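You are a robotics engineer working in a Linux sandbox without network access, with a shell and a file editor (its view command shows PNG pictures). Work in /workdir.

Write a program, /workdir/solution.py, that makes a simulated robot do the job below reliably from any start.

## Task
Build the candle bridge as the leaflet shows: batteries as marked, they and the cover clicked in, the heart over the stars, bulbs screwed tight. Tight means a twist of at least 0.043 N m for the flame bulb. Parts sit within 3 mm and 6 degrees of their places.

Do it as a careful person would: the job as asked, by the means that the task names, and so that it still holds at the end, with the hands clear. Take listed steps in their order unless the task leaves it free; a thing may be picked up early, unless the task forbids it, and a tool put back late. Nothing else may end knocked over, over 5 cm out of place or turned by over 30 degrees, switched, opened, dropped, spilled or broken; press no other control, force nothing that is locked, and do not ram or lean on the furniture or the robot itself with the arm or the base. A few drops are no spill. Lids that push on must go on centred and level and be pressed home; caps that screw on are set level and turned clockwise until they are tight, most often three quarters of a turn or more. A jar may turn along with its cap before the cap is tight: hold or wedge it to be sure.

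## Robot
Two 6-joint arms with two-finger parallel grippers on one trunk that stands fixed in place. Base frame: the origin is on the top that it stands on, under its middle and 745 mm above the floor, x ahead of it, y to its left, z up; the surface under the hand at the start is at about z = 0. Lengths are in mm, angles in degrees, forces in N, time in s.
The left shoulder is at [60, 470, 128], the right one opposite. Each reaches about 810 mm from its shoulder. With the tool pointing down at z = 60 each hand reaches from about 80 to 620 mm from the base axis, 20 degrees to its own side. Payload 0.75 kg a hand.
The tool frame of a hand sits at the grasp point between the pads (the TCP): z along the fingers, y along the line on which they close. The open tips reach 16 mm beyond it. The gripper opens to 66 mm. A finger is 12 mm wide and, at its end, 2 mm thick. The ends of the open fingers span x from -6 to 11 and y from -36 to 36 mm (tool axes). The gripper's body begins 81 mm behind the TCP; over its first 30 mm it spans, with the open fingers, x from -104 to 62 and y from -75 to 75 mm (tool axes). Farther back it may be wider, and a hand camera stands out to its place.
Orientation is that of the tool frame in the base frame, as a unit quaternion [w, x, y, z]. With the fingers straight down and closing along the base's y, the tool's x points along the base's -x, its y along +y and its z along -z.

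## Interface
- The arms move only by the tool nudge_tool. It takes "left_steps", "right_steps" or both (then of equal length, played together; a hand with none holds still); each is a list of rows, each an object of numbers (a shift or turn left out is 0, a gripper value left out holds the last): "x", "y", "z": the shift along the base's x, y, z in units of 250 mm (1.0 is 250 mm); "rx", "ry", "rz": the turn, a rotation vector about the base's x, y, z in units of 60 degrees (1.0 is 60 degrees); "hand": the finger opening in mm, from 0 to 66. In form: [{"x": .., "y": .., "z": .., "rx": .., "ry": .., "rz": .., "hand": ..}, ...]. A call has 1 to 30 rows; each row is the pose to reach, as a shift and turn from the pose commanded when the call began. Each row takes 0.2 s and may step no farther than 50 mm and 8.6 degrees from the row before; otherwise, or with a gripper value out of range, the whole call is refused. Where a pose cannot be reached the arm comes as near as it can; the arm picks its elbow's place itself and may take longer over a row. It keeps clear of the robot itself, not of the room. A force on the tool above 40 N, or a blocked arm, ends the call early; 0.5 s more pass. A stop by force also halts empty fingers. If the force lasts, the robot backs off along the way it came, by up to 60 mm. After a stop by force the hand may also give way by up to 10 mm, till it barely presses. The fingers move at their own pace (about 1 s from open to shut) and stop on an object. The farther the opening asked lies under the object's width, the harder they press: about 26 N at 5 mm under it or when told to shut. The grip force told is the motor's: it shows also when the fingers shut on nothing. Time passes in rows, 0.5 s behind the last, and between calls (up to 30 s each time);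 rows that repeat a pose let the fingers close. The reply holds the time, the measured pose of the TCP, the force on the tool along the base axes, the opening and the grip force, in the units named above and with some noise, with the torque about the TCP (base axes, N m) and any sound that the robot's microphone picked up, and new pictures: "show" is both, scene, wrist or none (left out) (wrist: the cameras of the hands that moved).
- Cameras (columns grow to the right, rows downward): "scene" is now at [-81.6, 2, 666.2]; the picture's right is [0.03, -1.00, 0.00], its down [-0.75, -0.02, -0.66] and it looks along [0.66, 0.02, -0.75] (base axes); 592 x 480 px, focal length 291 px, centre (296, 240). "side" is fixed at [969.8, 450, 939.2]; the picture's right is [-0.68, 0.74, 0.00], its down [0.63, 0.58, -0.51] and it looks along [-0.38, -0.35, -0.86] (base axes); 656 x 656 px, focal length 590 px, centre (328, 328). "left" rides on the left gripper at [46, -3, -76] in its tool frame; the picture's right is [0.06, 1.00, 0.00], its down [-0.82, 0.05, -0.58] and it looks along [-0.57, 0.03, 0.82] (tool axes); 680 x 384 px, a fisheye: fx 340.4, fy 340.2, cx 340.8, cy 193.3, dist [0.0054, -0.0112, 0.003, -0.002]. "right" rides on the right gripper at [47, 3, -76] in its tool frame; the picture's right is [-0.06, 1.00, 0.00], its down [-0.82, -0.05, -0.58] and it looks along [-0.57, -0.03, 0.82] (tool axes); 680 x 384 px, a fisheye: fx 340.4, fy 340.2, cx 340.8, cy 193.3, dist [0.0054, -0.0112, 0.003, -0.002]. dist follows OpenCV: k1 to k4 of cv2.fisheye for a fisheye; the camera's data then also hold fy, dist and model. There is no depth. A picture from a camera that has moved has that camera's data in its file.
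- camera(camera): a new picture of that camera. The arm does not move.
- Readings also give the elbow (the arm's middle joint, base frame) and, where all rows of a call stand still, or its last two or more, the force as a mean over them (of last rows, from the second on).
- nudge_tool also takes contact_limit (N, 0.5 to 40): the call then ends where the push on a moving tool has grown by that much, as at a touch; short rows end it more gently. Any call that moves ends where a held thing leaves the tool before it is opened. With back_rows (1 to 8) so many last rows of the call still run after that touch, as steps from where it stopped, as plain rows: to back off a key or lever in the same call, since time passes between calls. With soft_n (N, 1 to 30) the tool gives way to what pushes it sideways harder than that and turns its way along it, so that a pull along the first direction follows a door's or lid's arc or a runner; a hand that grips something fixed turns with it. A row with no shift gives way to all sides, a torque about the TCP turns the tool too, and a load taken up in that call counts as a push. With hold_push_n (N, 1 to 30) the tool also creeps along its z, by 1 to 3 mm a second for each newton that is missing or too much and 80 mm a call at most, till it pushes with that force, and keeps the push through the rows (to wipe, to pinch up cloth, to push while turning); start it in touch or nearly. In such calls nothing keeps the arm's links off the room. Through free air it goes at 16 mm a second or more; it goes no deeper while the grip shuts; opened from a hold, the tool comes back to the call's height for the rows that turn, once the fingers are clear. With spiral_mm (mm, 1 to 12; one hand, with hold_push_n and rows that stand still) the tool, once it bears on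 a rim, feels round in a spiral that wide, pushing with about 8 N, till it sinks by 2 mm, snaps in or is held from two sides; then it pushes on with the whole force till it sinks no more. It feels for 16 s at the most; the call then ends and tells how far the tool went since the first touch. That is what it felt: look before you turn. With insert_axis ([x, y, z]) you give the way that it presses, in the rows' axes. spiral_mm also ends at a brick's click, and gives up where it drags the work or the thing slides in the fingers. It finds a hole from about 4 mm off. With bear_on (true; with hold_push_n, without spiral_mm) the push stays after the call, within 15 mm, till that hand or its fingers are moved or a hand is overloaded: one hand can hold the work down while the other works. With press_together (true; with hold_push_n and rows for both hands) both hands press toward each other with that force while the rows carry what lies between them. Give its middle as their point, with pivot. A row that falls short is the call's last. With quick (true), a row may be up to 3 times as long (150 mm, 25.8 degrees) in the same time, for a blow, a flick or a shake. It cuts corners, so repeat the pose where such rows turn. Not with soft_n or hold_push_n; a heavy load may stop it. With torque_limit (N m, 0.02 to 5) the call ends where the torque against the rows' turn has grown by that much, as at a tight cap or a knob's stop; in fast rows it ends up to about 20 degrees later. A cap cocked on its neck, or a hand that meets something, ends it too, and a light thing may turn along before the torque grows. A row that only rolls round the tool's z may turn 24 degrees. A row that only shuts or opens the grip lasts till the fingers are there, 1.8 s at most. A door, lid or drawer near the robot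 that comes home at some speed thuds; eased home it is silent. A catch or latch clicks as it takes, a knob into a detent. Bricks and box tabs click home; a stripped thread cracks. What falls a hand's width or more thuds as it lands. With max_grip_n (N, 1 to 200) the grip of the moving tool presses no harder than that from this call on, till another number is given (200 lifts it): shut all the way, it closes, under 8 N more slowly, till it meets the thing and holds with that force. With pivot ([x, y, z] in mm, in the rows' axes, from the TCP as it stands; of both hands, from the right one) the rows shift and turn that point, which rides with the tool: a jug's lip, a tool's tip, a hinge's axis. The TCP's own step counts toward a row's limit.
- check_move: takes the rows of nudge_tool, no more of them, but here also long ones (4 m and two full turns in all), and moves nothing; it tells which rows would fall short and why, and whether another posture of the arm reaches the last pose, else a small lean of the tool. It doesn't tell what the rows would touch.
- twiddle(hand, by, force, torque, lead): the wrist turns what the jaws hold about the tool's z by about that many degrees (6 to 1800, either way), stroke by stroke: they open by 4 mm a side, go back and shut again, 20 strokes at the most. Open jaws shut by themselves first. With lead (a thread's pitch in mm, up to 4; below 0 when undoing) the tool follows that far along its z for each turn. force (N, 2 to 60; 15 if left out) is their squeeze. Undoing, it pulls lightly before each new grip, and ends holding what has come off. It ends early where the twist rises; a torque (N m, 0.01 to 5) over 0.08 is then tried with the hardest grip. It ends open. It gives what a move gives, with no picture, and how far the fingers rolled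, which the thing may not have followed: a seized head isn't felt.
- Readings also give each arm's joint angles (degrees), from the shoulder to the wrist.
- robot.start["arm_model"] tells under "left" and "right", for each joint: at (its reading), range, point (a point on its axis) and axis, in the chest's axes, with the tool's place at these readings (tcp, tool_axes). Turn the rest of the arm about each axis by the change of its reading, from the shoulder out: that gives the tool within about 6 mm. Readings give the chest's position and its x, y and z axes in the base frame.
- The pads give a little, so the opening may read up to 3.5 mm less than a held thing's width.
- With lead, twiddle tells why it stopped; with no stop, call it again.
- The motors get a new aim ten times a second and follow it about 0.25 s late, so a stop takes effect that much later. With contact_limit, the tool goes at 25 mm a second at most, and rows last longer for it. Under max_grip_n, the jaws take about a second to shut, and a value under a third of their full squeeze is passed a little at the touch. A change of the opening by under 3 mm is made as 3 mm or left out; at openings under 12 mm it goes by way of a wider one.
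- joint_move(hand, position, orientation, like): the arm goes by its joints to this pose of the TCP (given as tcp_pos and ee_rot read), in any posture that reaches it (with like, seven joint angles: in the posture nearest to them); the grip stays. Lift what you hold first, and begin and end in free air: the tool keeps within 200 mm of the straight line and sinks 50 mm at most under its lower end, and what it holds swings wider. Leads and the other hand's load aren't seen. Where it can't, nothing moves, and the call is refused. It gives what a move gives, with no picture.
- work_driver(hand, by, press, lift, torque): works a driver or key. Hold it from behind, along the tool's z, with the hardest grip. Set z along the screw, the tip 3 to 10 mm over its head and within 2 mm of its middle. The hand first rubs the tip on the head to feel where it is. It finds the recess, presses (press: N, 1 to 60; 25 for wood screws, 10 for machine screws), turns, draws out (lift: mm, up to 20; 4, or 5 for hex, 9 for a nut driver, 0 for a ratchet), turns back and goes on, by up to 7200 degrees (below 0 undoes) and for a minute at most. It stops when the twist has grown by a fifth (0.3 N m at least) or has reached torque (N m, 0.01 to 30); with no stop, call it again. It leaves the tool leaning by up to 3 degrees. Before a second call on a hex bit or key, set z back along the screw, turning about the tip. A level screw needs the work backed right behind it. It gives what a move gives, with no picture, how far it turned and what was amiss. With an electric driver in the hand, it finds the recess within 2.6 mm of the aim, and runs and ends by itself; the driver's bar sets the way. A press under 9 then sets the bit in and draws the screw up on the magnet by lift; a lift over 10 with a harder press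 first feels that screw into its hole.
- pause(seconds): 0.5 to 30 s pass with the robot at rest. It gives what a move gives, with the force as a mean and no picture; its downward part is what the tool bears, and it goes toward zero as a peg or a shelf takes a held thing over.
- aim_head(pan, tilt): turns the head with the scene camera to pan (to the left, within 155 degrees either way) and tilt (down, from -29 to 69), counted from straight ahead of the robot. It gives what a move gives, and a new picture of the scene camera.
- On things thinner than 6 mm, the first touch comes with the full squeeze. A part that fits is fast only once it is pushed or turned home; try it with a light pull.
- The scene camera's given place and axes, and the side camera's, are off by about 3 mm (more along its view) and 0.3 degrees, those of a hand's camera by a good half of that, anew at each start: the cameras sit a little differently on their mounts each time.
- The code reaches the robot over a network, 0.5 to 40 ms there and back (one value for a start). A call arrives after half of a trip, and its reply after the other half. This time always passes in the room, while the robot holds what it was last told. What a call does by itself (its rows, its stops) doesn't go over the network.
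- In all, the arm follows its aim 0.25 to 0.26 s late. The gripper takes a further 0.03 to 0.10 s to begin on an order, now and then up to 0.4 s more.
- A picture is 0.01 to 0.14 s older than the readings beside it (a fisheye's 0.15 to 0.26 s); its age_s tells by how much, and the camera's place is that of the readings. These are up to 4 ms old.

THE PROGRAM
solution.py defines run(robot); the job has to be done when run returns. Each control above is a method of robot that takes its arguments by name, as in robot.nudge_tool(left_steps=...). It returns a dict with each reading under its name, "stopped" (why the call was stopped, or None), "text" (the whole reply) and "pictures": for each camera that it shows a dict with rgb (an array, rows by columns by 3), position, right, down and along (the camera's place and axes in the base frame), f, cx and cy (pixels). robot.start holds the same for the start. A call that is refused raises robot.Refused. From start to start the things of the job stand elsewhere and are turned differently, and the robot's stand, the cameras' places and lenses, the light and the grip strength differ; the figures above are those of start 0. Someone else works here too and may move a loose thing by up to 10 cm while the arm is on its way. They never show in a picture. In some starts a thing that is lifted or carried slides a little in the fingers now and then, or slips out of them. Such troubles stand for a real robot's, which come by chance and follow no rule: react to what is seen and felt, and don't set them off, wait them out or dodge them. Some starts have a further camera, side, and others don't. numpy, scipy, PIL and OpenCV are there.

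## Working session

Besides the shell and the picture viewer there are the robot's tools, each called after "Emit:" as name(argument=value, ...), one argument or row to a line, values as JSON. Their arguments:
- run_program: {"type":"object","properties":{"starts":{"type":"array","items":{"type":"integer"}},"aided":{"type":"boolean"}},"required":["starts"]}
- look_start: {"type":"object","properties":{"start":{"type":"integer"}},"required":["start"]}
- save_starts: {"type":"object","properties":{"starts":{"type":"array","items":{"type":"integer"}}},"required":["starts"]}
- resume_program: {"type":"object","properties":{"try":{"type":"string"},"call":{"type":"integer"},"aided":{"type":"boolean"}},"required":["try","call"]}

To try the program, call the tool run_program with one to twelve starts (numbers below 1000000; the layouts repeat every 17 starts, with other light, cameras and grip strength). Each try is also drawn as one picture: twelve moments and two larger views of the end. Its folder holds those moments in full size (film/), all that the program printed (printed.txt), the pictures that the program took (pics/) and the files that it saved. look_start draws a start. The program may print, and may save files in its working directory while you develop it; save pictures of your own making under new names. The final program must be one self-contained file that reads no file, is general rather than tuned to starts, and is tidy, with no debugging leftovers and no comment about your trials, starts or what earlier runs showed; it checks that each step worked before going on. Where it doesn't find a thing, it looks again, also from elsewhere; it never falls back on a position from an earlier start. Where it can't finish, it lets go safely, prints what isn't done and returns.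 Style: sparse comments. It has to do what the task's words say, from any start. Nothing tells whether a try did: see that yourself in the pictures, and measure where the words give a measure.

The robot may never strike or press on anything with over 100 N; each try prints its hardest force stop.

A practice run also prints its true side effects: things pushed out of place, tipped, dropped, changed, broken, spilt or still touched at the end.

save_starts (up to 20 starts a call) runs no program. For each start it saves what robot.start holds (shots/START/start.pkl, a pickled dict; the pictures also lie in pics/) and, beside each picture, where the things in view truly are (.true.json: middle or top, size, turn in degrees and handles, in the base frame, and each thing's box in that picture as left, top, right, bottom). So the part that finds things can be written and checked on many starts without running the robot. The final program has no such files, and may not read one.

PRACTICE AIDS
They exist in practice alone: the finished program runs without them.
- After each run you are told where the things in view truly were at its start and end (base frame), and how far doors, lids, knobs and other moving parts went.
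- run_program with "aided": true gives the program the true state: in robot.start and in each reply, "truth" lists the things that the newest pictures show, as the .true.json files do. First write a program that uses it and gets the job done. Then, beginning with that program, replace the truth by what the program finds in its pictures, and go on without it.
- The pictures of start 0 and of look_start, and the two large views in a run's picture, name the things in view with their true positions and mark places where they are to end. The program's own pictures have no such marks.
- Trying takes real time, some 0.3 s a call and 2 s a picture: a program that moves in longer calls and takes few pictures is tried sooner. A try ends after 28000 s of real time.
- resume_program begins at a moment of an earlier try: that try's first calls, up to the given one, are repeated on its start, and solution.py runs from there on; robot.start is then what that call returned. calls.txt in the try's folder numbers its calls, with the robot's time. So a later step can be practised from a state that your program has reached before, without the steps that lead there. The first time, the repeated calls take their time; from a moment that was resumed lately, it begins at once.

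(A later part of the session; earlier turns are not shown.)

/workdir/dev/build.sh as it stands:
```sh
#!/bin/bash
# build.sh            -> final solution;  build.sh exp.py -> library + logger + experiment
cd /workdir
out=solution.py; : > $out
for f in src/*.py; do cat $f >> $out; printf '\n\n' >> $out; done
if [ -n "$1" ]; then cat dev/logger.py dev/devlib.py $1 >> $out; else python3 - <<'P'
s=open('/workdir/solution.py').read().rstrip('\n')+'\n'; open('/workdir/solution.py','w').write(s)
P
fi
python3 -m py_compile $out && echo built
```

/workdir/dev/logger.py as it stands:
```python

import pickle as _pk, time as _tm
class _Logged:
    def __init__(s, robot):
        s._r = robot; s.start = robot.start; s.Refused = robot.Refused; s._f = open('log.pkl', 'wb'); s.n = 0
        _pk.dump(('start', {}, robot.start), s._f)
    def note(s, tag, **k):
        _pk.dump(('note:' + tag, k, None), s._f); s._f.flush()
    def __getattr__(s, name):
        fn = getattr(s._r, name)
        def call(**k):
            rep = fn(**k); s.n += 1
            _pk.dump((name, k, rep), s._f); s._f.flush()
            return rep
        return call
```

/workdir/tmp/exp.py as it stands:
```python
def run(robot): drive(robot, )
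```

```bash
cd /workdir; cat src/40_arm.py | sed -n 70,313p
```

```text
        s.box(*box)
    return s


def hand_points(opening):
    """Points on the hull of the gripper, in the tool frame."""
    slices = np.vstack(finger_shape(opening).corners).reshape(-1, 2, 4, 3)
    rims = np.concatenate([slices, (slices + slices[:, :, [1, 3, 0, 2]]) / 2], 2)
    return np.vstack([BODY_POINTS, np.linspace(rims[:, 0], rims[:, 1], 3, endpoint=False).reshape(-1, 3)])


class Arm:
    """One arm. Poses given to it and taken from it are true ones: it learns its own errors from its camera."""

    def __init__(self, robot, side):
        self.robot, self.side = robot, side
        start = robot.start
        self.base = at(*np.add(start['arm_model'][side]['point'][1], np.round(start['chest position'])))
        self.mirror = np.array([-1, 1, 1, -1, 1, -1]) if side == 'left' else np.ones(6)
        # Joint offsets, the camera's place on its mount, and a twist for what these leave unexplained nearby.
        self.errors = np.zeros(18)
        self.covariance = np.diag(np.r_[1.5, 1.2, 1.5, 3, 2.5, 2.5, 1.6, 1.6, 1.6, .15, .15, .15, WANDER] ** 2)
        self.q = self.command = self.held = self.grip = self.dropped = self.stopped = self.view = None
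        self.span, self.snapped, self.relaying = 0., False, False
        self.take(start)
        self.rest()

    # ---- state

    def take(self, reply):
        w, x, y, z = reply[self.side + '_ee_rot']
        T = at(*reply[self.side + '_tcp_pos'])
        T[:3, :3] = Rotation.from_quat([x, y, z, w]).as_matrix()
        q = np.delete(reply[self.side + '_joint angles'], 2) * self.mirror
        sureness = np.array([.5, .5, .5, .9, .9, .9])
        J, miss = jacobian(q) * sureness[:, None], twist_between(self.base @ links(q)[2], T) * sureness
        q = q + np.linalg.solve(J.T @ J + np.eye(6), J.T @ miss)
        if self.q is not None:
            w = twist_between(links(self.q)[2], links(q)[2])
            keep = np.r_[np.ones(12), np.full(6, np.exp(-(norm(w[:3]) + 2 * norm(w[3:])) / 400))]
            self.errors *= keep
            self.covariance *= np.outer(keep, keep)
            self.covariance[12:, 12:] += np.diag(WANDER ** 2 * (1.01 - keep[12:] ** 2))
        self.q, self.reply, self.opening = q, reply, reply[self.side + '_opening']
        self.snapped |= any(sound in str(reply.get('heard')) for sound in ('snap', 'click'))

    def _tool(self, errors):
        return twisted(self.base @ links(self.q + errors[:6])[2], errors[12:])

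    def _camera(self, errors):
        return self._tool(errors) @ twisted(MOUNTS[self.side], errors[6:12])

    @property
    def pose(self):
        return self._tool(self.errors)

    @property
    def mount(self):
        return twisted(MOUNTS[self.side], self.errors[6:12])

    @property
    def weight(self):
        return self.held.weight if self.held else 0.

    @property
    def twist(self):
        """The torque with which the roll joint turns clockwise, its own friction included."""
        return -float(self.pose[:3, 2] @ self.reply[self.side + '_torque'])

    def bearing(self, point):
        return heading(point - pos(self.base))

    def joints_for(self, T):
        return joints(inv(self.base) @ twisted(T, -self.errors[12:])) - self.errors[:6]

    def stretch(self, T):
        """The distance from shoulder to wrist, as the motors would read it, or in truth if that is more."""
        true = norm(carry(T, -Z * HAND) - pos(self.base))
        return max(true, norm(pos(links(self.joints_for(T))[1])))

    def reaches(self, T, spare=0.):
        q, play = self.joints_for(T), max(-spare / 2, 0)
        return (self.stretch(T) <= STRETCH - spare
                and bool(np.all((q > JOINT_LOW - play) & (q < JOINT_HIGH + play))))

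    def within(self, T, spare=6.):
        """T, drawn toward the shoulder and turned as far as the joints require."""
        for _ in range(6):
            over = self.stretch(T) - STRETCH + spare
            if over > 0:
                T = shifted(T, unit((pos(self.base) - carry(T, -Z * HAND)) * (1, 1, 0)) * (over + .5))
        q = self.joints_for(T)
        return T @ inv(links(q)[2]) @ links(np.clip(q, JOINT_LOW + 1, JOINT_HIGH - 1))[2]

    def hull(self, T, opening=None, load=True):
        """Centres and radii of balls that stand for the forearm, the gripper and what it holds."""
        elbow, wrist, _ = (pos(self.base @ frame) for frame in links(joints(inv(self.base) @ T)))
        arm = np.vstack([np.linspace(elbow, wrist, 8), np.linspace(wrist, carry(T, -Z * 135), 3)[1:]])
        hand = hand_points(self.opening if opening is None else opening)
        if self.held and load:
            hand = np.vstack([hand, carry(self.held.place, np.vstack(self.held.shape.corners))])
        return np.vstack([arm, carry(T, hand)]), np.r_[np.full(len(arm), 38.), np.zeros(len(hand))]

    def elbow_room(self, T, points):
        q = joints(inv(self.base) @ T)
        return UPPER_ARM.gap(carry(inv(self.base @ turn(Z * q[0]) @ turn(Y * q[1])), points)).min()

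    # ---- seeing

    def look(self):
        picture = self.robot.camera(camera=self.side)['pictures'][self.side]
        view = View(picture)
        view.pose, self.view = self._camera(self.errors), view
        view.blocker = Shape().add(finger_shape(self.opening), inv(self.mount))
        view.slopes_of_camera = np.array([twist_between(view.pose, self._camera(self.errors + d * 1e-3)) * 1e3
                                          for d in np.eye(18)]).T
        J = view.slopes_of_camera
        view.doubt = np.linalg.cholesky(J @ self.covariance @ J.T + np.diag([.2, .2, .2, .06, .06, .06]) ** 2)
        return view

    def learn(self, fit):
        """Takes in what a fit has shown about the camera's pose."""
        view = fit.view
        after = np.linalg.inv(np.eye(len(fit.z)) + fit.information)[:6, :6]
        gain = self.covariance @ view.slopes_of_camera.T @ np.linalg.inv(view.doubt.T)
        self.errors = self.errors + gain @ fit.z[:6]
        self.covariance = self.covariance - gain @ (np.eye(6) - after) @ gain.T
        view.pose, view.doubt = self._camera(self.errors), np.zeros((6, 0))
        return view.pose @ inv(fit.camera) @ fit.pose

    def find_fingertips(self):
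        """Measures where the camera sits on the hand, from the open fingers in its picture."""
        view = self.look()
        view.pose, view.blocker = self.mount, Shape()
        view.doubt = np.linalg.cholesky(self.covariance[6:12, 6:12])
        fit = Fit(view, fingertip_shape(self.opening), np.eye(4), np.zeros((6, 0)))
        if fit.good(.75):
            view.slopes_of_camera = np.eye(18)[6:12]
            self.learn(fit)

    # ---- moving

    def _rows(self, commands, hand):
        rows, last = [], self.command
        for command in commands:
            w = twist_between(last, command)
            n = int(np.ceil(max(norm(w[:3]) / 48, norm(w[3:]) / 8.3, 1e-6)))
            rows += [twisted(last, w * (k + 1) / n) for k in range(n)]
            last = command
        for i in range(0, len(rows), 20 if len(rows) > 30 else 30):
            part = rows[i:i + (20 if len(rows) > 30 else 30)]
            steps = [dict(zip(('x', 'y', 'z', 'rx', 'ry', 'rz'),
                              map(float, twist_between(self.command, row) / (250, 250, 250, 60, 60, 60))))
                     for row in part]
            yield part[-1], [dict(step, hand=float(hand)) for step in steps] if hand is not None else steps

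    def _lead(self, q, way):
        return self.base @ links(q + lag(q, way, self.weight))[2]

    def rest(self):
        """Lets the arm rest where it is, with no push. This also makes its command known again."""
        self.command = self._lead(self.q, 0)
        x, y, z, w = Rotation.from_matrix(self.command[:3, :3]).as_quat().tolist()
        self.take(self.robot.joint_move(hand=self.side, position=pos(self.command).tolist(), orientation=[w, x, y, z],
                                        like=list(self.reply[self.side + '_joint angles'])))

    def send(self, commands, hand=None, **options):
        """Plays raw commands; tells whether they ran to their end."""
        for end, steps in self._rows(commands, hand):
            self.take(self.robot.nudge_tool(**{self.side + '_steps': steps}, **options))
            self.stopped = self.reply['stopped']
            if self.stopped:
                self.rest()
            else:
                self.command = end
            if hand is None and self.held and (self.opening < self.span - 3 or 'left the' in (self.stopped or '')):
                self.dropped = self.let_go()
                raise Trouble(f'the {self.dropped.kind} slipped out')
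            if self.stopped:
                return False
        return True

    def follow(self, poses):
        """Passes through the poses, one a row, each joint led by its lag; the move may end in touch."""
        commands, last, way = [], self.q, np.zeros(6)
        for q in map(self.joints_for, poses):
            moves = abs(q - last) > STILL
            way, last = np.where(moves, np.sign(q - last), way), np.where(moves, q, last)
            commands.append(self._lead(q, way))
        return self.send(commands + commands[-1:] * 2)

    def glide(self, goal, step):
        return self.follow(line(self.pose, goal, step))

    def go(self, goal, step=30.):
        """A straight move through free air."""
        if not self.glide(goal, step):
            raise Trouble(f'the {self.side} arm was stopped on its way')

    def swing(self, A, B, step):
        """Poses from A to B with all joints turning evenly."""
        a, b = (joints(inv(self.base) @ T) for T in (A, B))
        return [self.base @ links(a + s * (b - a))[2] for s in eased(norm(pos(B) - pos(A)), abs(b - a).max(), step)]

    def settle(self, T, across=.4, upright=1.5, tries=10):
        """Homes in on T through free air; joints that are in place are left idle in their play."""
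        goal = self.joints_for(T)
        for _ in range(tries):
            miss = twist_between(self.pose, T)
            if norm(miss[:2]) < across and abs(miss[2]) < upright and norm(miss[3:]) < across + .15:
                return True
            need = goal - self.q
            way = np.sign(need) * (abs(need) > STILL)
            lead = joints(inv(self.base) @ self.command) - self.q
            edge = lag(goal, .85 * way, self.weight)
            lead = edge + way * np.clip(way * (lead - edge), 0, .5)
            if not self.send([self.base @ links(np.where(way, goal, self.q) + lead)[2]] * 3):
                raise Trouble(f'the {self.side} arm was stopped on its way')
        return False

    def bear(self, T, force, rows=3):
        """Pushes straight down with about that force from T, or falls through to where the push is spent."""
        q = self.joints_for(T)
        way = np.sign(np.linalg.lstsq(jacobian(q), -np.eye(6)[2], rcond=None)[0]) * (0, 1, 1, 0, 1, 0)
        goal = self.base @ links(q + lag(q, way, self.weight - force))[2]
        return self.send(line(self.command, goal, 8.) + [goal] * rows)

    def roll(self, angle):
        """Turns the last joint alone, clockwise for a hand that points down."""
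        parts = int(abs(angle) // 90) + 1
        return self.send([self.command @ turn(Z * angle * min(k + 1, parts) / parts) for k in range(parts + 1)])

    def fingers(self, opening, **options):
        self.send([self.command] * 3, min(opening, OPEN), **options)

    def hold(self, thing, place):
        thing.origin = thing.pose
        thing.put(self, place)
        self.held, self.grip, self.span, self.snapped = thing, place, self.opening, False

    def let_go(self):
        thing, self.held, self.relaying = self.held, None, False
        thing.put(None, thing.pose)
        return thing
```

```bash
cd /workdir; dev/build.sh; cp solution.py old/solution_045.py; rm -rf old/src_045; cp -r src old/src_045; ls runs | sed 's/.*_start//' | sort -n | uniq | tail -5
```

```text
built
94
95
96
97
98
```

Emit:
run_program(
  starts=[99,100,101,102,103,104,105,106,107,108,109,110],
)

```text
start 99: the program ran to its end; ended at 2497 s after 1443 calls; force stops 0; side effects: none; picture: runs/045_start99/film.png
truly, at the start (base frame, mm): candle plinth middle [436.0, 61.0, 21.0], turned 106.0 degrees; stepped arch middle [482.0, -353.0, 101.0], turned 177.0 degrees; drip ring middle [593.0, 313.0, 10.0], turned 88.0 degrees; candle sleeve middle [595.0, 388.0, 37.0], turned 88.0 degrees; drip ring middle [529.0, 316.0, 10.0], turned 88.0 degrees; candle sleeve middle [531.0, 391.0, 37.0], turned 88.0 degrees; drip ring middle [465.0, 318.0, 10.0], turned 88.0 degrees; candle sleeve middle [467.0, 393.0, 37.0], turned 88.0 degrees; drip ring middle [401.0, 320.0, 10.0], turned 88.0 degrees; candle sleeve middle [403.0, 395.0, 37.0], turned 88.0 degrees; drip ring middle [337.0, 322.0, 10.0], turned 88.0 degrees; candle sleeve middle [339.0,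 397.0, 37.0], turned 88.0 degrees; blue battery middle [607.0, -200.0, 17.0], turned 87.0 degrees; blue battery middle [537.0, -196.0, 17.0], turned 87.0 degrees; blue battery middle [468.0, -192.0, 17.0], turned 87.0 degrees; battery cover middle [487.0, -276.0, 15.0], turned 177.0 degrees
truly, at the end (base frame, mm): candle plinth middle [334.0, 52.0, 21.0], turned 89.0 degrees; stepped arch middle [334.0, 52.0, 121.0], turned 89.0 degrees; drip ring middle [334.0, 52.0, 153.0], turned 20.0 degrees; candle sleeve middle [334.0, 52.0, 183.0], turned 19.0 degrees; drip ring middle [333.0, -7.0, 118.0], turned 28.0 degrees; candle sleeve middle [333.0, -7.0, 148.0], turned 5.0 degrees; drip ring middle [335.0, 112.0, 118.0], turned -22.0 degrees; candle sleeve middle [335.0, 112.0, 148.0], turned 19.0 degrees; drip ring middle [332.0, -67.0, 83.0], turned -32.0 degrees; candle sleeve middle [332.0, -67.0, 113.0], turned 13.0 degrees; drip ring middle [336.0, 172.0, 83.0], turned 19.0 degrees; candle sleeve middle [336.0, 172.0, 113.0], turned 20.0 degrees; blue battery middle [335.0, 113.0, 21.0], turned 89.0 degrees; blue battery middle [334.0, 52.0, 21.0], turned 89.0 degrees; blue battery middle [333.0, -9.0, 21.0], turned 90.0 degrees; battery cover middle [334.0, 52.0, 48.0], turned 89.0 degrees
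the candle bridge is built

start 100: the program ran to its end; ended at 2470 s after 1418 calls; force stops 0; side effects: none; picture: runs/045_start100/film.png
truly, at the start (base frame, mm): candle plinth middle [484.0, 75.0, 21.0], turned 85.0 degrees; stepped arch middle [475.0, -346.0, 101.0], turned 180.0 degrees; drip ring middle [598.0, 320.0, 10.0], turned 90.0 degrees; candle sleeve middle [598.0, 395.0, 37.0], turned 90.0 degrees; drip ring middle [534.0, 320.0, 10.0], turned 90.0 degrees; candle sleeve middle [534.0, 395.0, 37.0], turned 90.0 degrees; drip ring middle [470.0, 320.0, 10.0], turned 90.0 degrees; candle sleeve middle [470.0, 395.0, 37.0], turned 90.0 degrees; drip ring middle [406.0, 320.0, 10.0], turned 90.0 degrees; candle sleeve middle [406.0, 395.0, 37.0], turned 90.0 degrees; drip ring middle [342.0, 320.0, 10.0], turned 90.0 degrees; candle sleeve middle [342.0, 395.0, 37.0], turned 90.0 degrees; blue battery middle [592.0, -187.0, 17.0], turned 90.0 degrees; blue battery middle [522.0, -186.0, 17.0], turned 90.0 degrees; blue battery middle [452.0, -186.0, 17.0], turned 90.0 degrees; battery cover middle [475.0, -269.0, 15.0], turned 180.0 degrees
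truly, at the end (base frame, mm): candle plinth middle [331.0, 56.0, 21.0], turned 89.0 degrees; stepped arch middle [331.0, 56.0, 121.0], turned 89.0 degrees; drip ring middle [330.0, 57.0, 153.0], turned 23.0 degrees; candle sleeve middle [332.0, 56.0, 183.0], turned 24.0 degrees; drip ring middle [330.0, -3.0, 118.0], turned 14.0 degrees; candle sleeve middle [330.0, -3.0, 148.0], turned 13.0 degrees; drip ring middle [331.0, 117.0, 118.0], turned 19.0 degrees; candle sleeve middle [331.0, 116.0, 148.0], turned 31.0 degrees; drip ring middle [329.0, -63.0, 83.0], turned 16.0 degrees; candle sleeve middle [329.0, -63.0, 113.0], turned 26.0 degrees; drip ring middle [332.0, 177.0, 83.0], turned 20.0 degrees; candle sleeve middle [332.0, 177.0, 113.0], turned 26.0 degrees; blue battery middle [332.0, 117.0, 21.0], turned 90.0 degrees; blue battery middle [331.0, 56.0, 21.0], turned 89.0 degrees; blue battery middle [330.0, -5.0, 21.0], turned 90.0 degrees; battery cover middle [331.0, 56.0, 48.0], turned 89.0 degrees
the candle bridge is built

start 101: the program ran to its end; ended at 2425 s after 1361 calls; force stops 0; side effects: none; picture: runs/045_start101/film.png
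truly, at the start (base frame, mm): candle plinth middle [445.0, 60.0, 21.0], turned 103.0 degrees; stepped arch middle [473.0, -342.0, 101.0], turned -179.0 degrees; drip ring middle [596.0, 313.0, 10.0], turned 91.0 degrees; candle sleeve middle [595.0, 388.0, 37.0], turned 91.0 degrees; drip ring middle [532.0, 312.0, 10.0], turned 91.0 degrees; candle sleeve middle [531.0, 387.0, 37.0], turned 91.0 degrees; drip ring middle [468.0, 312.0, 10.0], turned 91.0 degrees; candle sleeve middle [467.0, 387.0, 37.0], turned 91.0 degrees; drip ring middle [404.0, 311.0, 10.0], turned 91.0 degrees; candle sleeve middle [403.0, 386.0, 37.0], turned 91.0 degrees; drip ring middle [340.0, 310.0, 10.0], turned 91.0 degrees; candle sleeve middle [339.0, 385.0, 37.0], turned 91.0 degrees; blue battery middle [587.0, -181.0, 17.0], turned 91.0 degrees; blue battery middle [517.0, -182.0, 17.0], turned 91.0 degrees; blue battery middle [447.0, -183.0, 17.0], turned 91.0 degrees; battery cover middle [472.0, -265.0, 15.0], turned -179.0 degrees
truly, at the end (base frame, mm): candle plinth middle [307.0, 49.0, 21.0], turned 91.0 degrees; stepped arch middle [307.0, 49.0, 121.0], turned 91.0 degrees; drip ring middle [307.0, 50.0, 153.0], turned 11.0 degrees; candle sleeve middle [307.0, 50.0, 183.0], turned 15.0 degrees; drip ring middle [308.0, -11.0, 118.0], turned 12.0 degrees; candle sleeve middle [307.0, -10.0, 148.0], turned -4.0 degrees; drip ring middle [306.0, 109.0, 118.0], turned 19.0 degrees; candle sleeve middle [305.0, 110.0, 148.0], turned 21.0 degrees; drip ring middle [308.0, -70.0, 83.0], turned 14.0 degrees; candle sleeve middle [308.0, -70.0, 113.0], turned 11.0 degrees; drip ring middle [305.0, 170.0, 83.0], turned 20.0 degrees; candle sleeve middle [304.0, 170.0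, 113.0], turned 22.0 degrees; blue battery middle [305.0, 110.0, 21.0], turned 91.0 degrees; blue battery middle [307.0, 49.0, 21.0], turned 91.0 degrees; blue battery middle [308.0, -12.0, 21.0], turned 91.0 degrees; battery cover middle [307.0, 49.0, 48.0], turned 91.0 degrees
the candle bridge is built

start 102: the program ran to its end; ended at 2576 s after 1486 calls; force stops 0; side effects: none; picture: runs/045_start102/film.png
truly, at the start (base frame, mm): candle plinth middle [472.0, 70.0, 21.0], turned 94.0 degrees; stepped arch middle [475.0, -346.0, 101.0], turned -179.0 degrees; drip ring middle [590.0, 308.0, 10.0], turned 90.0 degrees; candle sleeve middle [590.0, 383.0, 37.0], turned 90.0 degrees; drip ring middle [526.0, 308.0, 10.0], turned 90.0 degrees; candle sleeve middle [526.0, 383.0, 37.0], turned 90.0 degrees; drip ring middle [462.0, 309.0, 10.0], turned 90.0 degrees; candle sleeve middle [462.0, 384.0, 37.0], turned 90.0 degrees; drip ring middle [398.0, 309.0, 10.0], turned 90.0 degrees; candle sleeve middle [398.0, 384.0, 37.0], turned 90.0 degrees; drip ring middle [334.0, 309.0, 10.0], turned 90.0 degrees; candle sleeve middle [334.0, 384.0, 37.0], turned 90.0 degrees; blue battery middle [589.0, -185.0, 17.0], turned 91.0 degrees; blue battery middle [519.0, -185.0, 17.0], turned 91.0 degrees; blue battery middle [449.0, -186.0, 17.0], turned 91.0 degrees; battery cover middle [474.0, -269.0, 15.0], turned -179.0 degrees
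truly, at the end (base frame, mm): candle plinth middle [325.0, 60.0, 21.0], turned 86.0 degrees; stepped arch middle [325.0, 60.0, 121.0], turned 86.0 degrees; drip ring middle [324.0, 61.0, 153.0], turned 20.0 degrees; candle sleeve middle [325.0, 60.0, 183.0], turned 18.0 degrees; drip ring middle [320.0, 1.0, 118.0], turned 14.0 degrees; candle sleeve middle [320.0, 1.0, 148.0], turned 21.0 degrees; drip ring middle [329.0, 120.0, 118.0], turned 20.0 degrees; candle sleeve middle [329.0, 120.0, 148.0], turned 29.0 degrees; drip ring middle [316.0, -59.0, 83.0], turned 6.0 degrees; candle sleeve middle [315.0, -59.0, 113.0], turned 9.0 degrees; drip ring middle [334.0, 180.0, 83.0], turned 20.0 degrees; candle sleeve middle [333.0, 180.0, 113.0], turned 19.0 degrees; blue battery middle [329.0, 120.0, 21.0], turned 86.0 degrees; blue battery middle [325.0, 60.0, 21.0], turned 86.0 degrees; blue battery middle [320.0, -1.0, 21.0], turned 86.0 degrees; battery cover middle [325.0, 60.0, 48.0], turned 86.0 degrees
the candle bridge is built

start 103: the program ran to its end; ended at 2430 s after 1385 calls; force stops 0; side effects: none; picture: runs/045_start103/film.png
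truly, at the start (base frame, mm): candle plinth middle [429.0, 76.0, 21.0], turned 103.0 degrees; stepped arch middle [487.0, -345.0, 101.0], turned -178.0 degrees; drip ring middle [598.0, 320.0, 10.0], turned 90.0 degrees; candle sleeve middle [598.0, 395.0, 37.0], turned 90.0 degrees; drip ring middle [534.0, 320.0, 10.0], turned 90.0 degrees; candle sleeve middle [534.0, 395.0, 37.0], turned 90.0 degrees; drip ring middle [470.0, 320.0, 10.0], turned 90.0 degrees; candle sleeve middle [470.0, 395.0, 37.0], turned 90.0 degrees; drip ring middle [406.0, 320.0, 10.0], turned 90.0 degrees; candle sleeve middle [406.0, 395.0, 37.0], turned 90.0 degrees; drip ring middle [342.0, 320.0, 10.0], turned 90.0 degrees; candle sleeve middle [342.0, 395.0, 37.0], turned 90.0 degrees; blue battery middle [597.0, -180.0, 17.0], turned 92.0 degrees; blue battery middle [527.0, -183.0, 17.0], turned 92.0 degrees; blue battery middle [457.0, -186.0, 17.0], turned 92.0 degrees; battery cover middle [484.0, -268.0, 15.0], turned -178.0 degrees
truly, at the end (base frame, mm): candle plinth middle [323.0, 44.0, 21.0], turned 90.0 degrees; stepped arch middle [323.0, 44.0, 121.0], turned 90.0 degrees; drip ring middle [323.0, 44.0, 153.0], turned 20.0 degrees; candle sleeve middle [324.0, 44.0, 183.0], turned 20.0 degrees; drip ring middle [323.0, -15.0, 118.0], turned 27.0 degrees; candle sleeve middle [323.0, -15.0, 148.0], turned 3.0 degrees; drip ring middle [324.0, 104.0, 118.0], turned -25.0 degrees; candle sleeve middle [323.0, 105.0, 148.0], turned 20.0 degrees; drip ring middle [323.0, -75.0, 83.0], turned 27.0 degrees; candle sleeve middle [323.0, -75.0, 113.0], turned 19.0 degrees; drip ring middle [324.0, 164.0, 83.0], turned -10.0 degrees; candle sleeve middle [324.0, 164.0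, 113.0], turned 26.0 degrees; blue battery middle [323.0, 105.0, 21.0], turned 90.0 degrees; blue battery middle [323.0, 44.0, 21.0], turned 90.0 degrees; blue battery middle [324.0, -17.0, 21.0], turned 90.0 degrees; battery cover middle [323.0, 44.0, 48.0], turned 90.0 degrees
the candle bridge is built

start 104: the program ran to its end; ended at 2519 s after 1470 calls; force stops 0; side effects: none; picture: runs/045_start104/film.png
truly, at the start (base frame, mm): candle plinth middle [479.0, 62.0, 21.0], turned 93.0 degrees; stepped arch middle [478.0, -337.0, 101.0], turned -180.0 degrees; drip ring middle [598.0, 320.0, 10.0], turned 90.0 degrees; candle sleeve middle [598.0, 395.0, 37.0], turned 90.0 degrees; drip ring middle [534.0, 320.0, 10.0], turned 90.0 degrees; candle sleeve middle [534.0, 395.0, 37.0], turned 90.0 degrees; drip ring middle [470.0, 320.0, 10.0], turned 90.0 degrees; candle sleeve middle [470.0, 395.0, 37.0], turned 90.0 degrees; drip ring middle [406.0, 320.0, 10.0], turned 90.0 degrees; candle sleeve middle [406.0, 395.0, 37.0], turned 90.0 degrees; drip ring middle [342.0, 320.0, 10.0], turned 90.0 degrees; candle sleeve middle [342.0, 395.0, 37.0], turned 90.0 degrees; blue battery middle [594.0, -177.0, 17.0], turned 90.0 degrees; blue battery middle [524.0, -177.0, 17.0], turned 90.0 degrees; blue battery middle [454.0, -177.0, 17.0], turned 90.0 degrees; battery cover middle [478.0, -260.0, 15.0], turned -180.0 degrees
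truly, at the end (base frame, mm): candle plinth middle [329.0, 51.0, 21.0], turned 89.0 degrees; stepped arch middle [329.0, 51.0, 121.0], turned 89.0 degrees; drip ring middle [329.0, 52.0, 153.0], turned -24.0 degrees; candle sleeve middle [328.0, 51.0, 183.0], turned 23.0 degrees; drip ring middle [327.0, -8.0, 118.0], turned 13.0 degrees; candle sleeve middle [327.0, -8.0, 148.0], turned 13.0 degrees; drip ring middle [330.0, 111.0, 118.0], turned 66.0 degrees; candle sleeve middle [330.0, 112.0, 148.0], turned 23.0 degrees; drip ring middle [326.0, -68.0, 83.0], turned -26.0 degrees; candle sleeve middle [326.0, -68.0, 113.0], turned 15.0 degrees; drip ring middle [332.0, 171.0, 83.0], turned 65.0 degrees; candle sleeve middle [332.0, 171.0, 113.0], turned 21.0 degrees; blue battery middle [330.0, 112.0, 21.0], turned 89.0 degrees; blue battery middle [329.0, 51.0, 21.0], turned 89.0 degrees; blue battery middle [328.0, -10.0, 21.0], turned 89.0 degrees; battery cover middle [329.0, 51.0, 48.0], turned 89.0 degrees
arch: the arch is not where it was
arch: the arch is not where it was
the candle bridge is built

start 105: the program ran to its end; ended at 2431 s after 1408 calls; force stops 0; side effects: none; picture: runs/045_start105/film.png
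truly, at the start (base frame, mm): candle plinth middle [484.0, 70.0, 21.0], turned 92.0 degrees; stepped arch middle [477.0, -339.0, 101.0], turned -178.0 degrees; drip ring middle [613.0, 328.0, 10.0], turned 91.0 degrees; candle sleeve middle [611.0, 403.0, 37.0], turned 91.0 degrees; drip ring middle [549.0, 327.0, 10.0], turned 91.0 degrees; candle sleeve middle [547.0, 402.0, 37.0], turned 91.0 degrees; drip ring middle [485.0, 326.0, 10.0], turned 91.0 degrees; candle sleeve middle [483.0, 400.0, 37.0], turned 91.0 degrees; drip ring middle [421.0, 324.0, 10.0], turned 91.0 degrees; candle sleeve middle [419.0, 399.0, 37.0], turned 91.0 degrees; drip ring middle [357.0, 323.0, 10.0], turned 91.0 degrees; candle sleeve middle [355.0, 398.0, 37.0], turned 91.0 degrees; blue battery middle [587.0, -174.0, 17.0], turned 92.0 degrees; blue battery middle [517.0, -177.0, 17.0], turned 92.0 degrees; blue battery middle [447.0, -180.0, 17.0], turned 92.0 degrees; battery cover middle [474.0, -262.0, 15.0], turned -178.0 degrees
truly, at the end (base frame, mm): candle plinth middle [318.0, 59.0, 21.0], turned 86.0 degrees; stepped arch middle [318.0, 59.0, 121.0], turned 86.0 degrees; drip ring middle [318.0, 60.0, 153.0], turned 20.0 degrees; candle sleeve middle [319.0, 60.0, 183.0], turned 21.0 degrees; drip ring middle [314.0, 0.0, 118.0], turned 10.0 degrees; candle sleeve middle [314.0, 0.0, 148.0], turned 20.0 degrees; drip ring middle [322.0, 119.0, 118.0], turned 20.0 degrees; candle sleeve middle [322.0, 120.0, 148.0], turned 21.0 degrees; drip ring middle [310.0, -60.0, 83.0], turned 4.0 degrees; candle sleeve middle [310.0, -60.0, 113.0], turned 12.0 degrees; drip ring middle [326.0, 180.0, 83.0], turned 20.0 degrees; candle sleeve middle [326.0, 180.0, 113.0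], turned 22.0 degrees; blue battery middle [322.0, 120.0, 21.0], turned 86.0 degrees; blue battery middle [318.0, 59.0, 21.0], turned 86.0 degrees; blue battery middle [314.0, -2.0, 21.0], turned 87.0 degrees; battery cover middle [318.0, 59.0, 48.0], turned 86.0 degrees
the candle bridge is built

start 106: the program ran to its end; ended at 2481 s after 1453 calls; force stops 1, the hardest at 40 N; side effects: none; picture: runs/045_start106/film.png
truly, at the start (base frame, mm): candle plinth middle [507.0, 51.0, 21.0], turned 110.0 degrees; stepped arch middle [483.0, -353.0, 101.0], turned -177.0 degrees; drip ring middle [601.0, 304.0, 10.0], turned 89.0 degrees; candle sleeve middle [602.0, 379.0, 37.0], turned 89.0 degrees; drip ring middle [537.0, 305.0, 10.0], turned 89.0 degrees; candle sleeve middle [538.0, 380.0, 37.0], turned 89.0 degrees; drip ring middle [473.0, 307.0, 10.0], turned 89.0 degrees; candle sleeve middle [474.0, 382.0, 37.0], turned 89.0 degrees; drip ring middle [409.0, 308.0, 10.0], turned 89.0 degrees; candle sleeve middle [410.0, 383.0, 37.0], turned 89.0 degrees; drip ring middle [345.0, 309.0, 10.0], turned 89.0 degrees; candle sleeve middle [346.0, 384.0, 37.0], turned 89.0 degrees; blue battery middle [591.0, -187.0, 17.0], turned 93.0 degrees; blue battery middle [521.0, -191.0, 17.0], turned 93.0 degrees; blue battery middle [451.0, -194.0, 17.0], turned 93.0 degrees; battery cover middle [479.0, -276.0, 15.0], turned -177.0 degrees
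truly, at the end (base frame, mm): candle plinth middle [325.0, 49.0, 21.0], turned 85.0 degrees; stepped arch middle [325.0, 49.0, 121.0], turned 85.0 degrees; drip ring middle [325.0, 49.0, 153.0], turned 15.0 degrees; candle sleeve middle [325.0, 50.0, 183.0], turned 22.0 degrees; drip ring middle [320.0, -10.0, 118.0], turned 14.0 degrees; candle sleeve middle [320.0, -10.0, 148.0], turned 12.0 degrees; drip ring middle [330.0, 109.0, 118.0], turned 21.0 degrees; candle sleeve middle [331.0, 109.0, 148.0], turned 20.0 degrees; drip ring middle [314.0, -70.0, 83.0], turned 3.0 degrees; candle sleeve middle [314.0, -70.0, 113.0], turned 14.0 degrees; drip ring middle [335.0, 169.0, 83.0], turned 18.0 degrees; candle sleeve middle [336.0, 169.0, 113.0], turned 17.0 degrees; blue battery middle [330.0, 109.0, 21.0], turned 85.0 degrees; blue battery middle [325.0, 49.0, 21.0], turned 85.0 degrees; blue battery middle [320.0, -12.0, 21.0], turned 85.0 degrees; battery cover middle [325.0, 49.0, 48.0], turned 85.0 degrees
plinth: the left arm was stopped on its way
the candle bridge is built

start 107: the program ran to its end; ended at 2574 s after 1477 calls; force stops 0; side effects: none; picture: runs/045_start107/film.png
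truly, at the start (base frame, mm): candle plinth middle [449.0, 59.0, 21.0], turned 79.0 degrees; stepped arch middle [491.0, -349.0, 101.0], turned -177.0 degrees; drip ring middle [611.0, 314.0, 10.0], turned 89.0 degrees; candle sleeve middle [613.0, 389.0, 37.0], turned 89.0 degrees; drip ring middle [547.0, 316.0, 10.0], turned 89.0 degrees; candle sleeve middle [549.0, 391.0, 37.0], turned 89.0 degrees; drip ring middle [483.0, 317.0, 10.0], turned 89.0 degrees; candle sleeve middle [485.0, 392.0, 37.0], turned 89.0 degrees; drip ring middle [419.0, 319.0, 10.0], turned 89.0 degrees; candle sleeve middle [421.0, 394.0, 37.0], turned 89.0 degrees; drip ring middle [355.0, 321.0, 10.0], turned 89.0 degrees; candle sleeve middle [357.0, 396.0, 37.0], turned 89.0 degrees; blue battery middle [597.0, -182.0, 17.0], turned 93.0 degrees; blue battery middle [527.0, -186.0, 17.0], turned 93.0 degrees; blue battery middle [457.0, -190.0, 17.0], turned 93.0 degrees; battery cover middle [486.0, -272.0, 15.0], turned -177.0 degrees
truly, at the end (base frame, mm): candle plinth middle [320.0, 50.0, 21.0], turned 87.0 degrees; stepped arch middle [320.0, 50.0, 121.0], turned 86.0 degrees; drip ring middle [319.0, 51.0, 153.0], turned 13.0 degrees; candle sleeve middle [319.0, 51.0, 183.0], turned 20.0 degrees; drip ring middle [316.0, -9.0, 118.0], turned 12.0 degrees; candle sleeve middle [316.0, -9.0, 148.0], turned 28.0 degrees; drip ring middle [323.0, 110.0, 118.0], turned 20.0 degrees; candle sleeve middle [324.0, 110.0, 148.0], turned 17.0 degrees; drip ring middle [312.0, -69.0, 83.0], turned 5.0 degrees; candle sleeve middle [312.0, -69.0, 113.0], turned 17.0 degrees; drip ring middle [327.0, 171.0, 83.0], turned 27.0 degrees; candle sleeve middle [328.0, 171.0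, 113.0], turned 11.0 degrees; blue battery middle [324.0, 111.0, 21.0], turned 87.0 degrees; blue battery middle [320.0, 50.0, 21.0], turned 87.0 degrees; blue battery middle [316.0, -11.0, 21.0], turned 87.0 degrees; battery cover middle [320.0, 50.0, 48.0], turned 86.0 degrees
battery 2: the battery slipped out
ring 3: the ring is not where it was
the candle bridge is built

start 108: the program ran to its end; ended at 2498 s after 1489 calls; force stops 0; side effects: none; picture: runs/045_start108/film.png
truly, at the start (base frame, mm): candle plinth middle [491.0, 79.0, 21.0], turned 98.0 degrees; stepped arch middle [484.0, -327.0, 101.0], turned 179.0 degrees; drip ring middle [603.0, 321.0, 10.0], turned 89.0 degrees; candle sleeve middle [603.0, 396.0, 37.0], turned 89.0 degrees; drip ring middle [539.0, 322.0, 10.0], turned 89.0 degrees; candle sleeve middle [539.0, 397.0, 37.0], turned 89.0 degrees; drip ring middle [475.0, 323.0, 10.0], turned 89.0 degrees; candle sleeve middle [475.0, 398.0, 37.0], turned 89.0 degrees; drip ring middle [411.0, 324.0, 10.0], turned 89.0 degrees; candle sleeve middle [411.0, 399.0, 37.0], turned 89.0 degrees; drip ring middle [347.0, 324.0, 10.0], turned 89.0 degrees; candle sleeve middle [347.0, 399.0, 37.0], turned 89.0 degrees; blue battery middle [603.0, -169.0, 17.0], turned 89.0 degrees; blue battery middle [533.0, -168.0, 17.0], turned 89.0 degrees; blue battery middle [463.0, -167.0, 17.0], turned 89.0 degrees; battery cover middle [486.0, -250.0, 15.0], turned 179.0 degrees
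truly, at the end (base frame, mm): candle plinth middle [325.0, 72.0, 21.0], turned 93.0 degrees; stepped arch middle [325.0, 72.0, 121.0], turned 93.0 degrees; drip ring middle [324.0, 73.0, 153.0], turned 21.0 degrees; candle sleeve middle [324.0, 72.0, 183.0], turned 32.0 degrees; drip ring middle [328.0, 13.0, 118.0], turned 12.0 degrees; candle sleeve middle [328.0, 13.0, 148.0], turned 11.0 degrees; drip ring middle [321.0, 133.0, 118.0], turned 18.0 degrees; candle sleeve middle [321.0, 132.0, 148.0], turned 18.0 degrees; drip ring middle [331.0, -47.0, 83.0], turned 13.0 degrees; candle sleeve middle [332.0, -47.0, 113.0], turned 13.0 degrees; drip ring middle [317.0, 192.0, 83.0], turned 20.0 degrees; candle sleeve middle [317.0, 192.0, 113.0], turned 21.0 degrees; blue battery middle [321.0, 132.0, 21.0], turned 93.0 degrees; blue battery middle [325.0, 72.0, 21.0], turned 93.0 degrees; blue battery middle [328.0, 11.0, 21.0], turned 93.0 degrees; battery cover middle [325.0, 72.0, 48.0], turned 93.0 degrees
the candle bridge is built

start 109: the program ran to its end; ended at 2773 s after 1597 calls; force stops 0; side effects: none; picture: runs/045_start109/film.png
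truly, at the start (base frame, mm): candle plinth middle [501.0, 65.0, 21.0], turned 90.0 degrees; stepped arch middle [470.0, -340.0, 101.0], turned -180.0 degrees; drip ring middle [602.0, 318.0, 10.0], turned 92.0 degrees; candle sleeve middle [599.0, 393.0, 37.0], turned 92.0 degrees; drip ring middle [538.0, 316.0, 10.0], turned 92.0 degrees; candle sleeve middle [535.0, 391.0, 37.0], turned 92.0 degrees; drip ring middle [474.0, 314.0, 10.0], turned 92.0 degrees; candle sleeve middle [471.0, 389.0, 37.0], turned 92.0 degrees; drip ring middle [410.0, 311.0, 10.0], turned 92.0 degrees; candle sleeve middle [407.0, 386.0, 37.0], turned 92.0 degrees; drip ring middle [346.0, 309.0, 10.0], turned 92.0 degrees; candle sleeve middle [343.0, 384.0, 37.0], turned 92.0 degrees; blue battery middle [586.0, -180.0, 17.0], turned 90.0 degrees; blue battery middle [516.0, -180.0, 17.0], turned 90.0 degrees; blue battery middle [446.0, -180.0, 17.0], turned 90.0 degrees; battery cover middle [470.0, -263.0, 15.0], turned -180.0 degrees
truly, at the end (base frame, mm): candle plinth middle [334.0, 64.0, 21.0], turned 92.0 degrees; stepped arch middle [334.0, 65.0, 121.0], turned 92.0 degrees; drip ring middle [334.0, 65.0, 153.0], turned 71.0 degrees; candle sleeve middle [334.0, 65.0, 183.0], turned 29.0 degrees; drip ring middle [335.0, 5.0, 118.0], turned 59.0 degrees; candle sleeve middle [335.0, 5.0, 148.0], turned -31.0 degrees; drip ring middle [332.0, 125.0, 118.0], turned 83.0 degrees; candle sleeve middle [332.0, 125.0, 148.0], turned 23.0 degrees; drip ring middle [337.0, -54.0, 83.0], turned 29.0 degrees; candle sleeve middle [337.0, -55.0, 113.0], turned 24.0 degrees; drip ring middle [331.0, 184.0, 83.0], turned 70.0 degrees; candle sleeve middle [330.0, 185.0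, 113.0], turned 24.0 degrees; blue battery middle [332.0, 125.0, 21.0], turned 92.0 degrees; blue battery middle [334.0, 64.0, 21.0], turned 92.0 degrees; blue battery middle [336.0, 3.0, 21.0], turned 92.0 degrees; battery cover middle [334.0, 64.0, 48.0], turned 92.0 degrees
plinth: the plinth is not where it was
tightening bulb 2: missed the bulb
the candle bridge is built

start 110: the program ran to its end; ended at 2540 s after 1448 calls; force stops 0; side effects: none; picture: runs/045_start110/film.png
truly, at the start (base frame, mm): candle plinth middle [436.0, 68.0, 21.0], turned 85.0 degrees; stepped arch middle [480.0, -335.0, 101.0], turned 178.0 degrees; drip ring middle [602.0, 313.0, 10.0], turned 87.0 degrees; candle sleeve middle [605.0, 387.0, 37.0], turned 87.0 degrees; drip ring middle [538.0, 315.0, 10.0], turned 87.0 degrees; candle sleeve middle [541.0, 390.0, 37.0], turned 87.0 degrees; drip ring middle [474.0, 318.0, 10.0], turned 87.0 degrees; candle sleeve middle [477.0, 393.0, 37.0], turned 87.0 degrees; drip ring middle [410.0, 321.0, 10.0], turned 87.0 degrees; candle sleeve middle [413.0, 396.0, 37.0], turned 87.0 degrees; drip ring middle [346.0, 324.0, 10.0], turned 87.0 degrees; candle sleeve middle [349.0, 399.0, 37.0], turned 87.0 degrees; blue battery middle [601.0, -178.0, 17.0], turned 88.0 degrees; blue battery middle [531.0, -176.0, 17.0], turned 88.0 degrees; blue battery middle [461.0, -174.0, 17.0], turned 88.0 degrees; battery cover middle [482.0, -258.0, 15.0], turned 178.0 degrees
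truly, at the end (base frame, mm): candle plinth middle [294.0, 57.0, 21.0], turned 90.0 degrees; stepped arch middle [294.0, 58.0, 121.0], turned 90.0 degrees; drip ring middle [294.0, 58.0, 153.0], turned 11.0 degrees; candle sleeve middle [293.0, 58.0, 183.0], turned 10.0 degrees; drip ring middle [294.0, -2.0, 118.0], turned 13.0 degrees; candle sleeve middle [295.0, -2.0, 148.0], turned 12.0 degrees; drip ring middle [294.0, 117.0, 118.0], turned 20.0 degrees; candle sleeve middle [293.0, 118.0, 148.0], turned 20.0 degrees; drip ring middle [295.0, -62.0, 83.0], turned 13.0 degrees; candle sleeve middle [294.0, -62.0, 113.0], turned 14.0 degrees; drip ring middle [293.0, 178.0, 83.0], turned 20.0 degrees; candle sleeve middle [294.0, 178.0, 113.0], turned 20.0 degrees; blue battery middle [294.0, 118.0, 21.0], turned 91.0 degrees; blue battery middle [294.0, 57.0, 21.0], turned 90.0 degrees; blue battery middle [294.0, -4.0, 21.0], turned 90.0 degrees; battery cover middle [294.0, 57.0, 48.0], turned 90.0 degrees
the candle bridge is built
```

```bash
cd /workdir; cmp solution.py old/solution_045.py && echo same; ls runs/045_start99/film | head -20; for s in 99 100 101 102 103 104 105 106 107 108 109 110; do ls runs/045_start$s/pics/*_left.png | sed 's/.*\///' | sort -n | tail -5 | tr '\n' ' '; echo; done; cat dev/mont.py
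```

```text
same
00_0s.png
01_44s.png
02_124s.png
03_209s.png
04_404s.png
05_629s.png
06_866s.png
07_1068s.png
08_1461s.png
09_1798s.png
10_2331s.png
11_2497s.png
1503_left.png 1505_left.png 1507_left.png 1509_left.png 1511_left.png 
1478_left.png 1480_left.png 1482_left.png 1484_left.png 1486_left.png 
1418_left.png 1420_left.png 1422_left.png 1424_left.png 1426_left.png 
1544_left.png 1546_left.png 1548_left.png 1550_left.png 1553_left.png 
1443_left.png 1445_left.png 1448_left.png 1450_left.png 1452_left.png 
1529_left.png 1531_left.png 1533_left.png 1535_left.png 1537_left.png 
1468_left.png 1470_left.png 1472_left.png 1474_left.png 1476_left.png 
1513_left.png 1515_left.png 1517_left.png 1519_left.png 1521_left.png 
1536_left.png 1538_left.png 1540_left.png 1542_left.png 1544_left.png 
1549_left.png 1551_left.png 1553_left.png 1555_left.png 1557_left.png 
1659_left.png 1661_left.png 1663_left.png 1665_left.png 1667_left.png 
1506_left.png 1508_left.png 1510_left.png 1512_left.png 1514_left.png 
import sys,cv2,numpy as np
# usage: mont.py out cols scale files...
out,cols,sc=sys.argv[1],int(sys.argv[2]),float(sys.argv[3])
ims=[]
for f in sys.argv[4:]:
    crop=None
    if ':' in f: f,c=f.split(':'); crop=[int(v) for v in c.split(',')]
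    im=cv2.imread(f)
    if crop: im=im[crop[1]:crop[3],crop[0]:crop[2]]
    im=cv2.resize(im,None,fx=sc,fy=sc,interpolation=cv2.INTER_CUBIC if sc>1 else cv2.INTER_AREA)
    cv2.putText(im,f.split('/')[-1][:-4],(3,12),0,0.45,(0,255,0),1)
    ims.append(im)
H=max(i.shape[0] for i in ims);W=max(i.shape[1] for i in ims)
ims=[cv2.copyMakeBorder(i,0,H-i.shape[0],0,W-i.shape[1],0) for i in ims]
while len(ims)%cols: ims.append(ims[0]*0)
cv2.imwrite(out,np.vstack([np.hstack(ims[i:i+cols]) for i in range(0,len(ims),cols)]))
```

```bash
cd /workdir; python3 - <<'E'
import cv2,glob,numpy as np,re
def num(f): return int(re.findall(r'(\d+)_left',f)[0])
for name,starts in (('a',range(99,105)),('b',range(105,111))):
    ims=[]
    for s in starts:
        f=sorted(glob.glob(f'runs/045_start{s}/pics/*_left.png'),key=num)[-1]
        im=cv2.imread(f); im=(255*(im/255.)**.8).astype(np.uint8)[0:300,90:590]; im=cv2.resize(im,None,fx=1.5,fy=1.5,interpolation=cv2.INTER_CUBIC)
        cv2.putText(im,str(s),(5,25),0,.9,(0,255,0),2); ims.append(im)
    cv2.imwrite(f'tmp/end_{name}.png',np.vstack([np.hstack(ims[i:i+2]) for i in (0,2,4)]))
E
```

```text
(no output)
```

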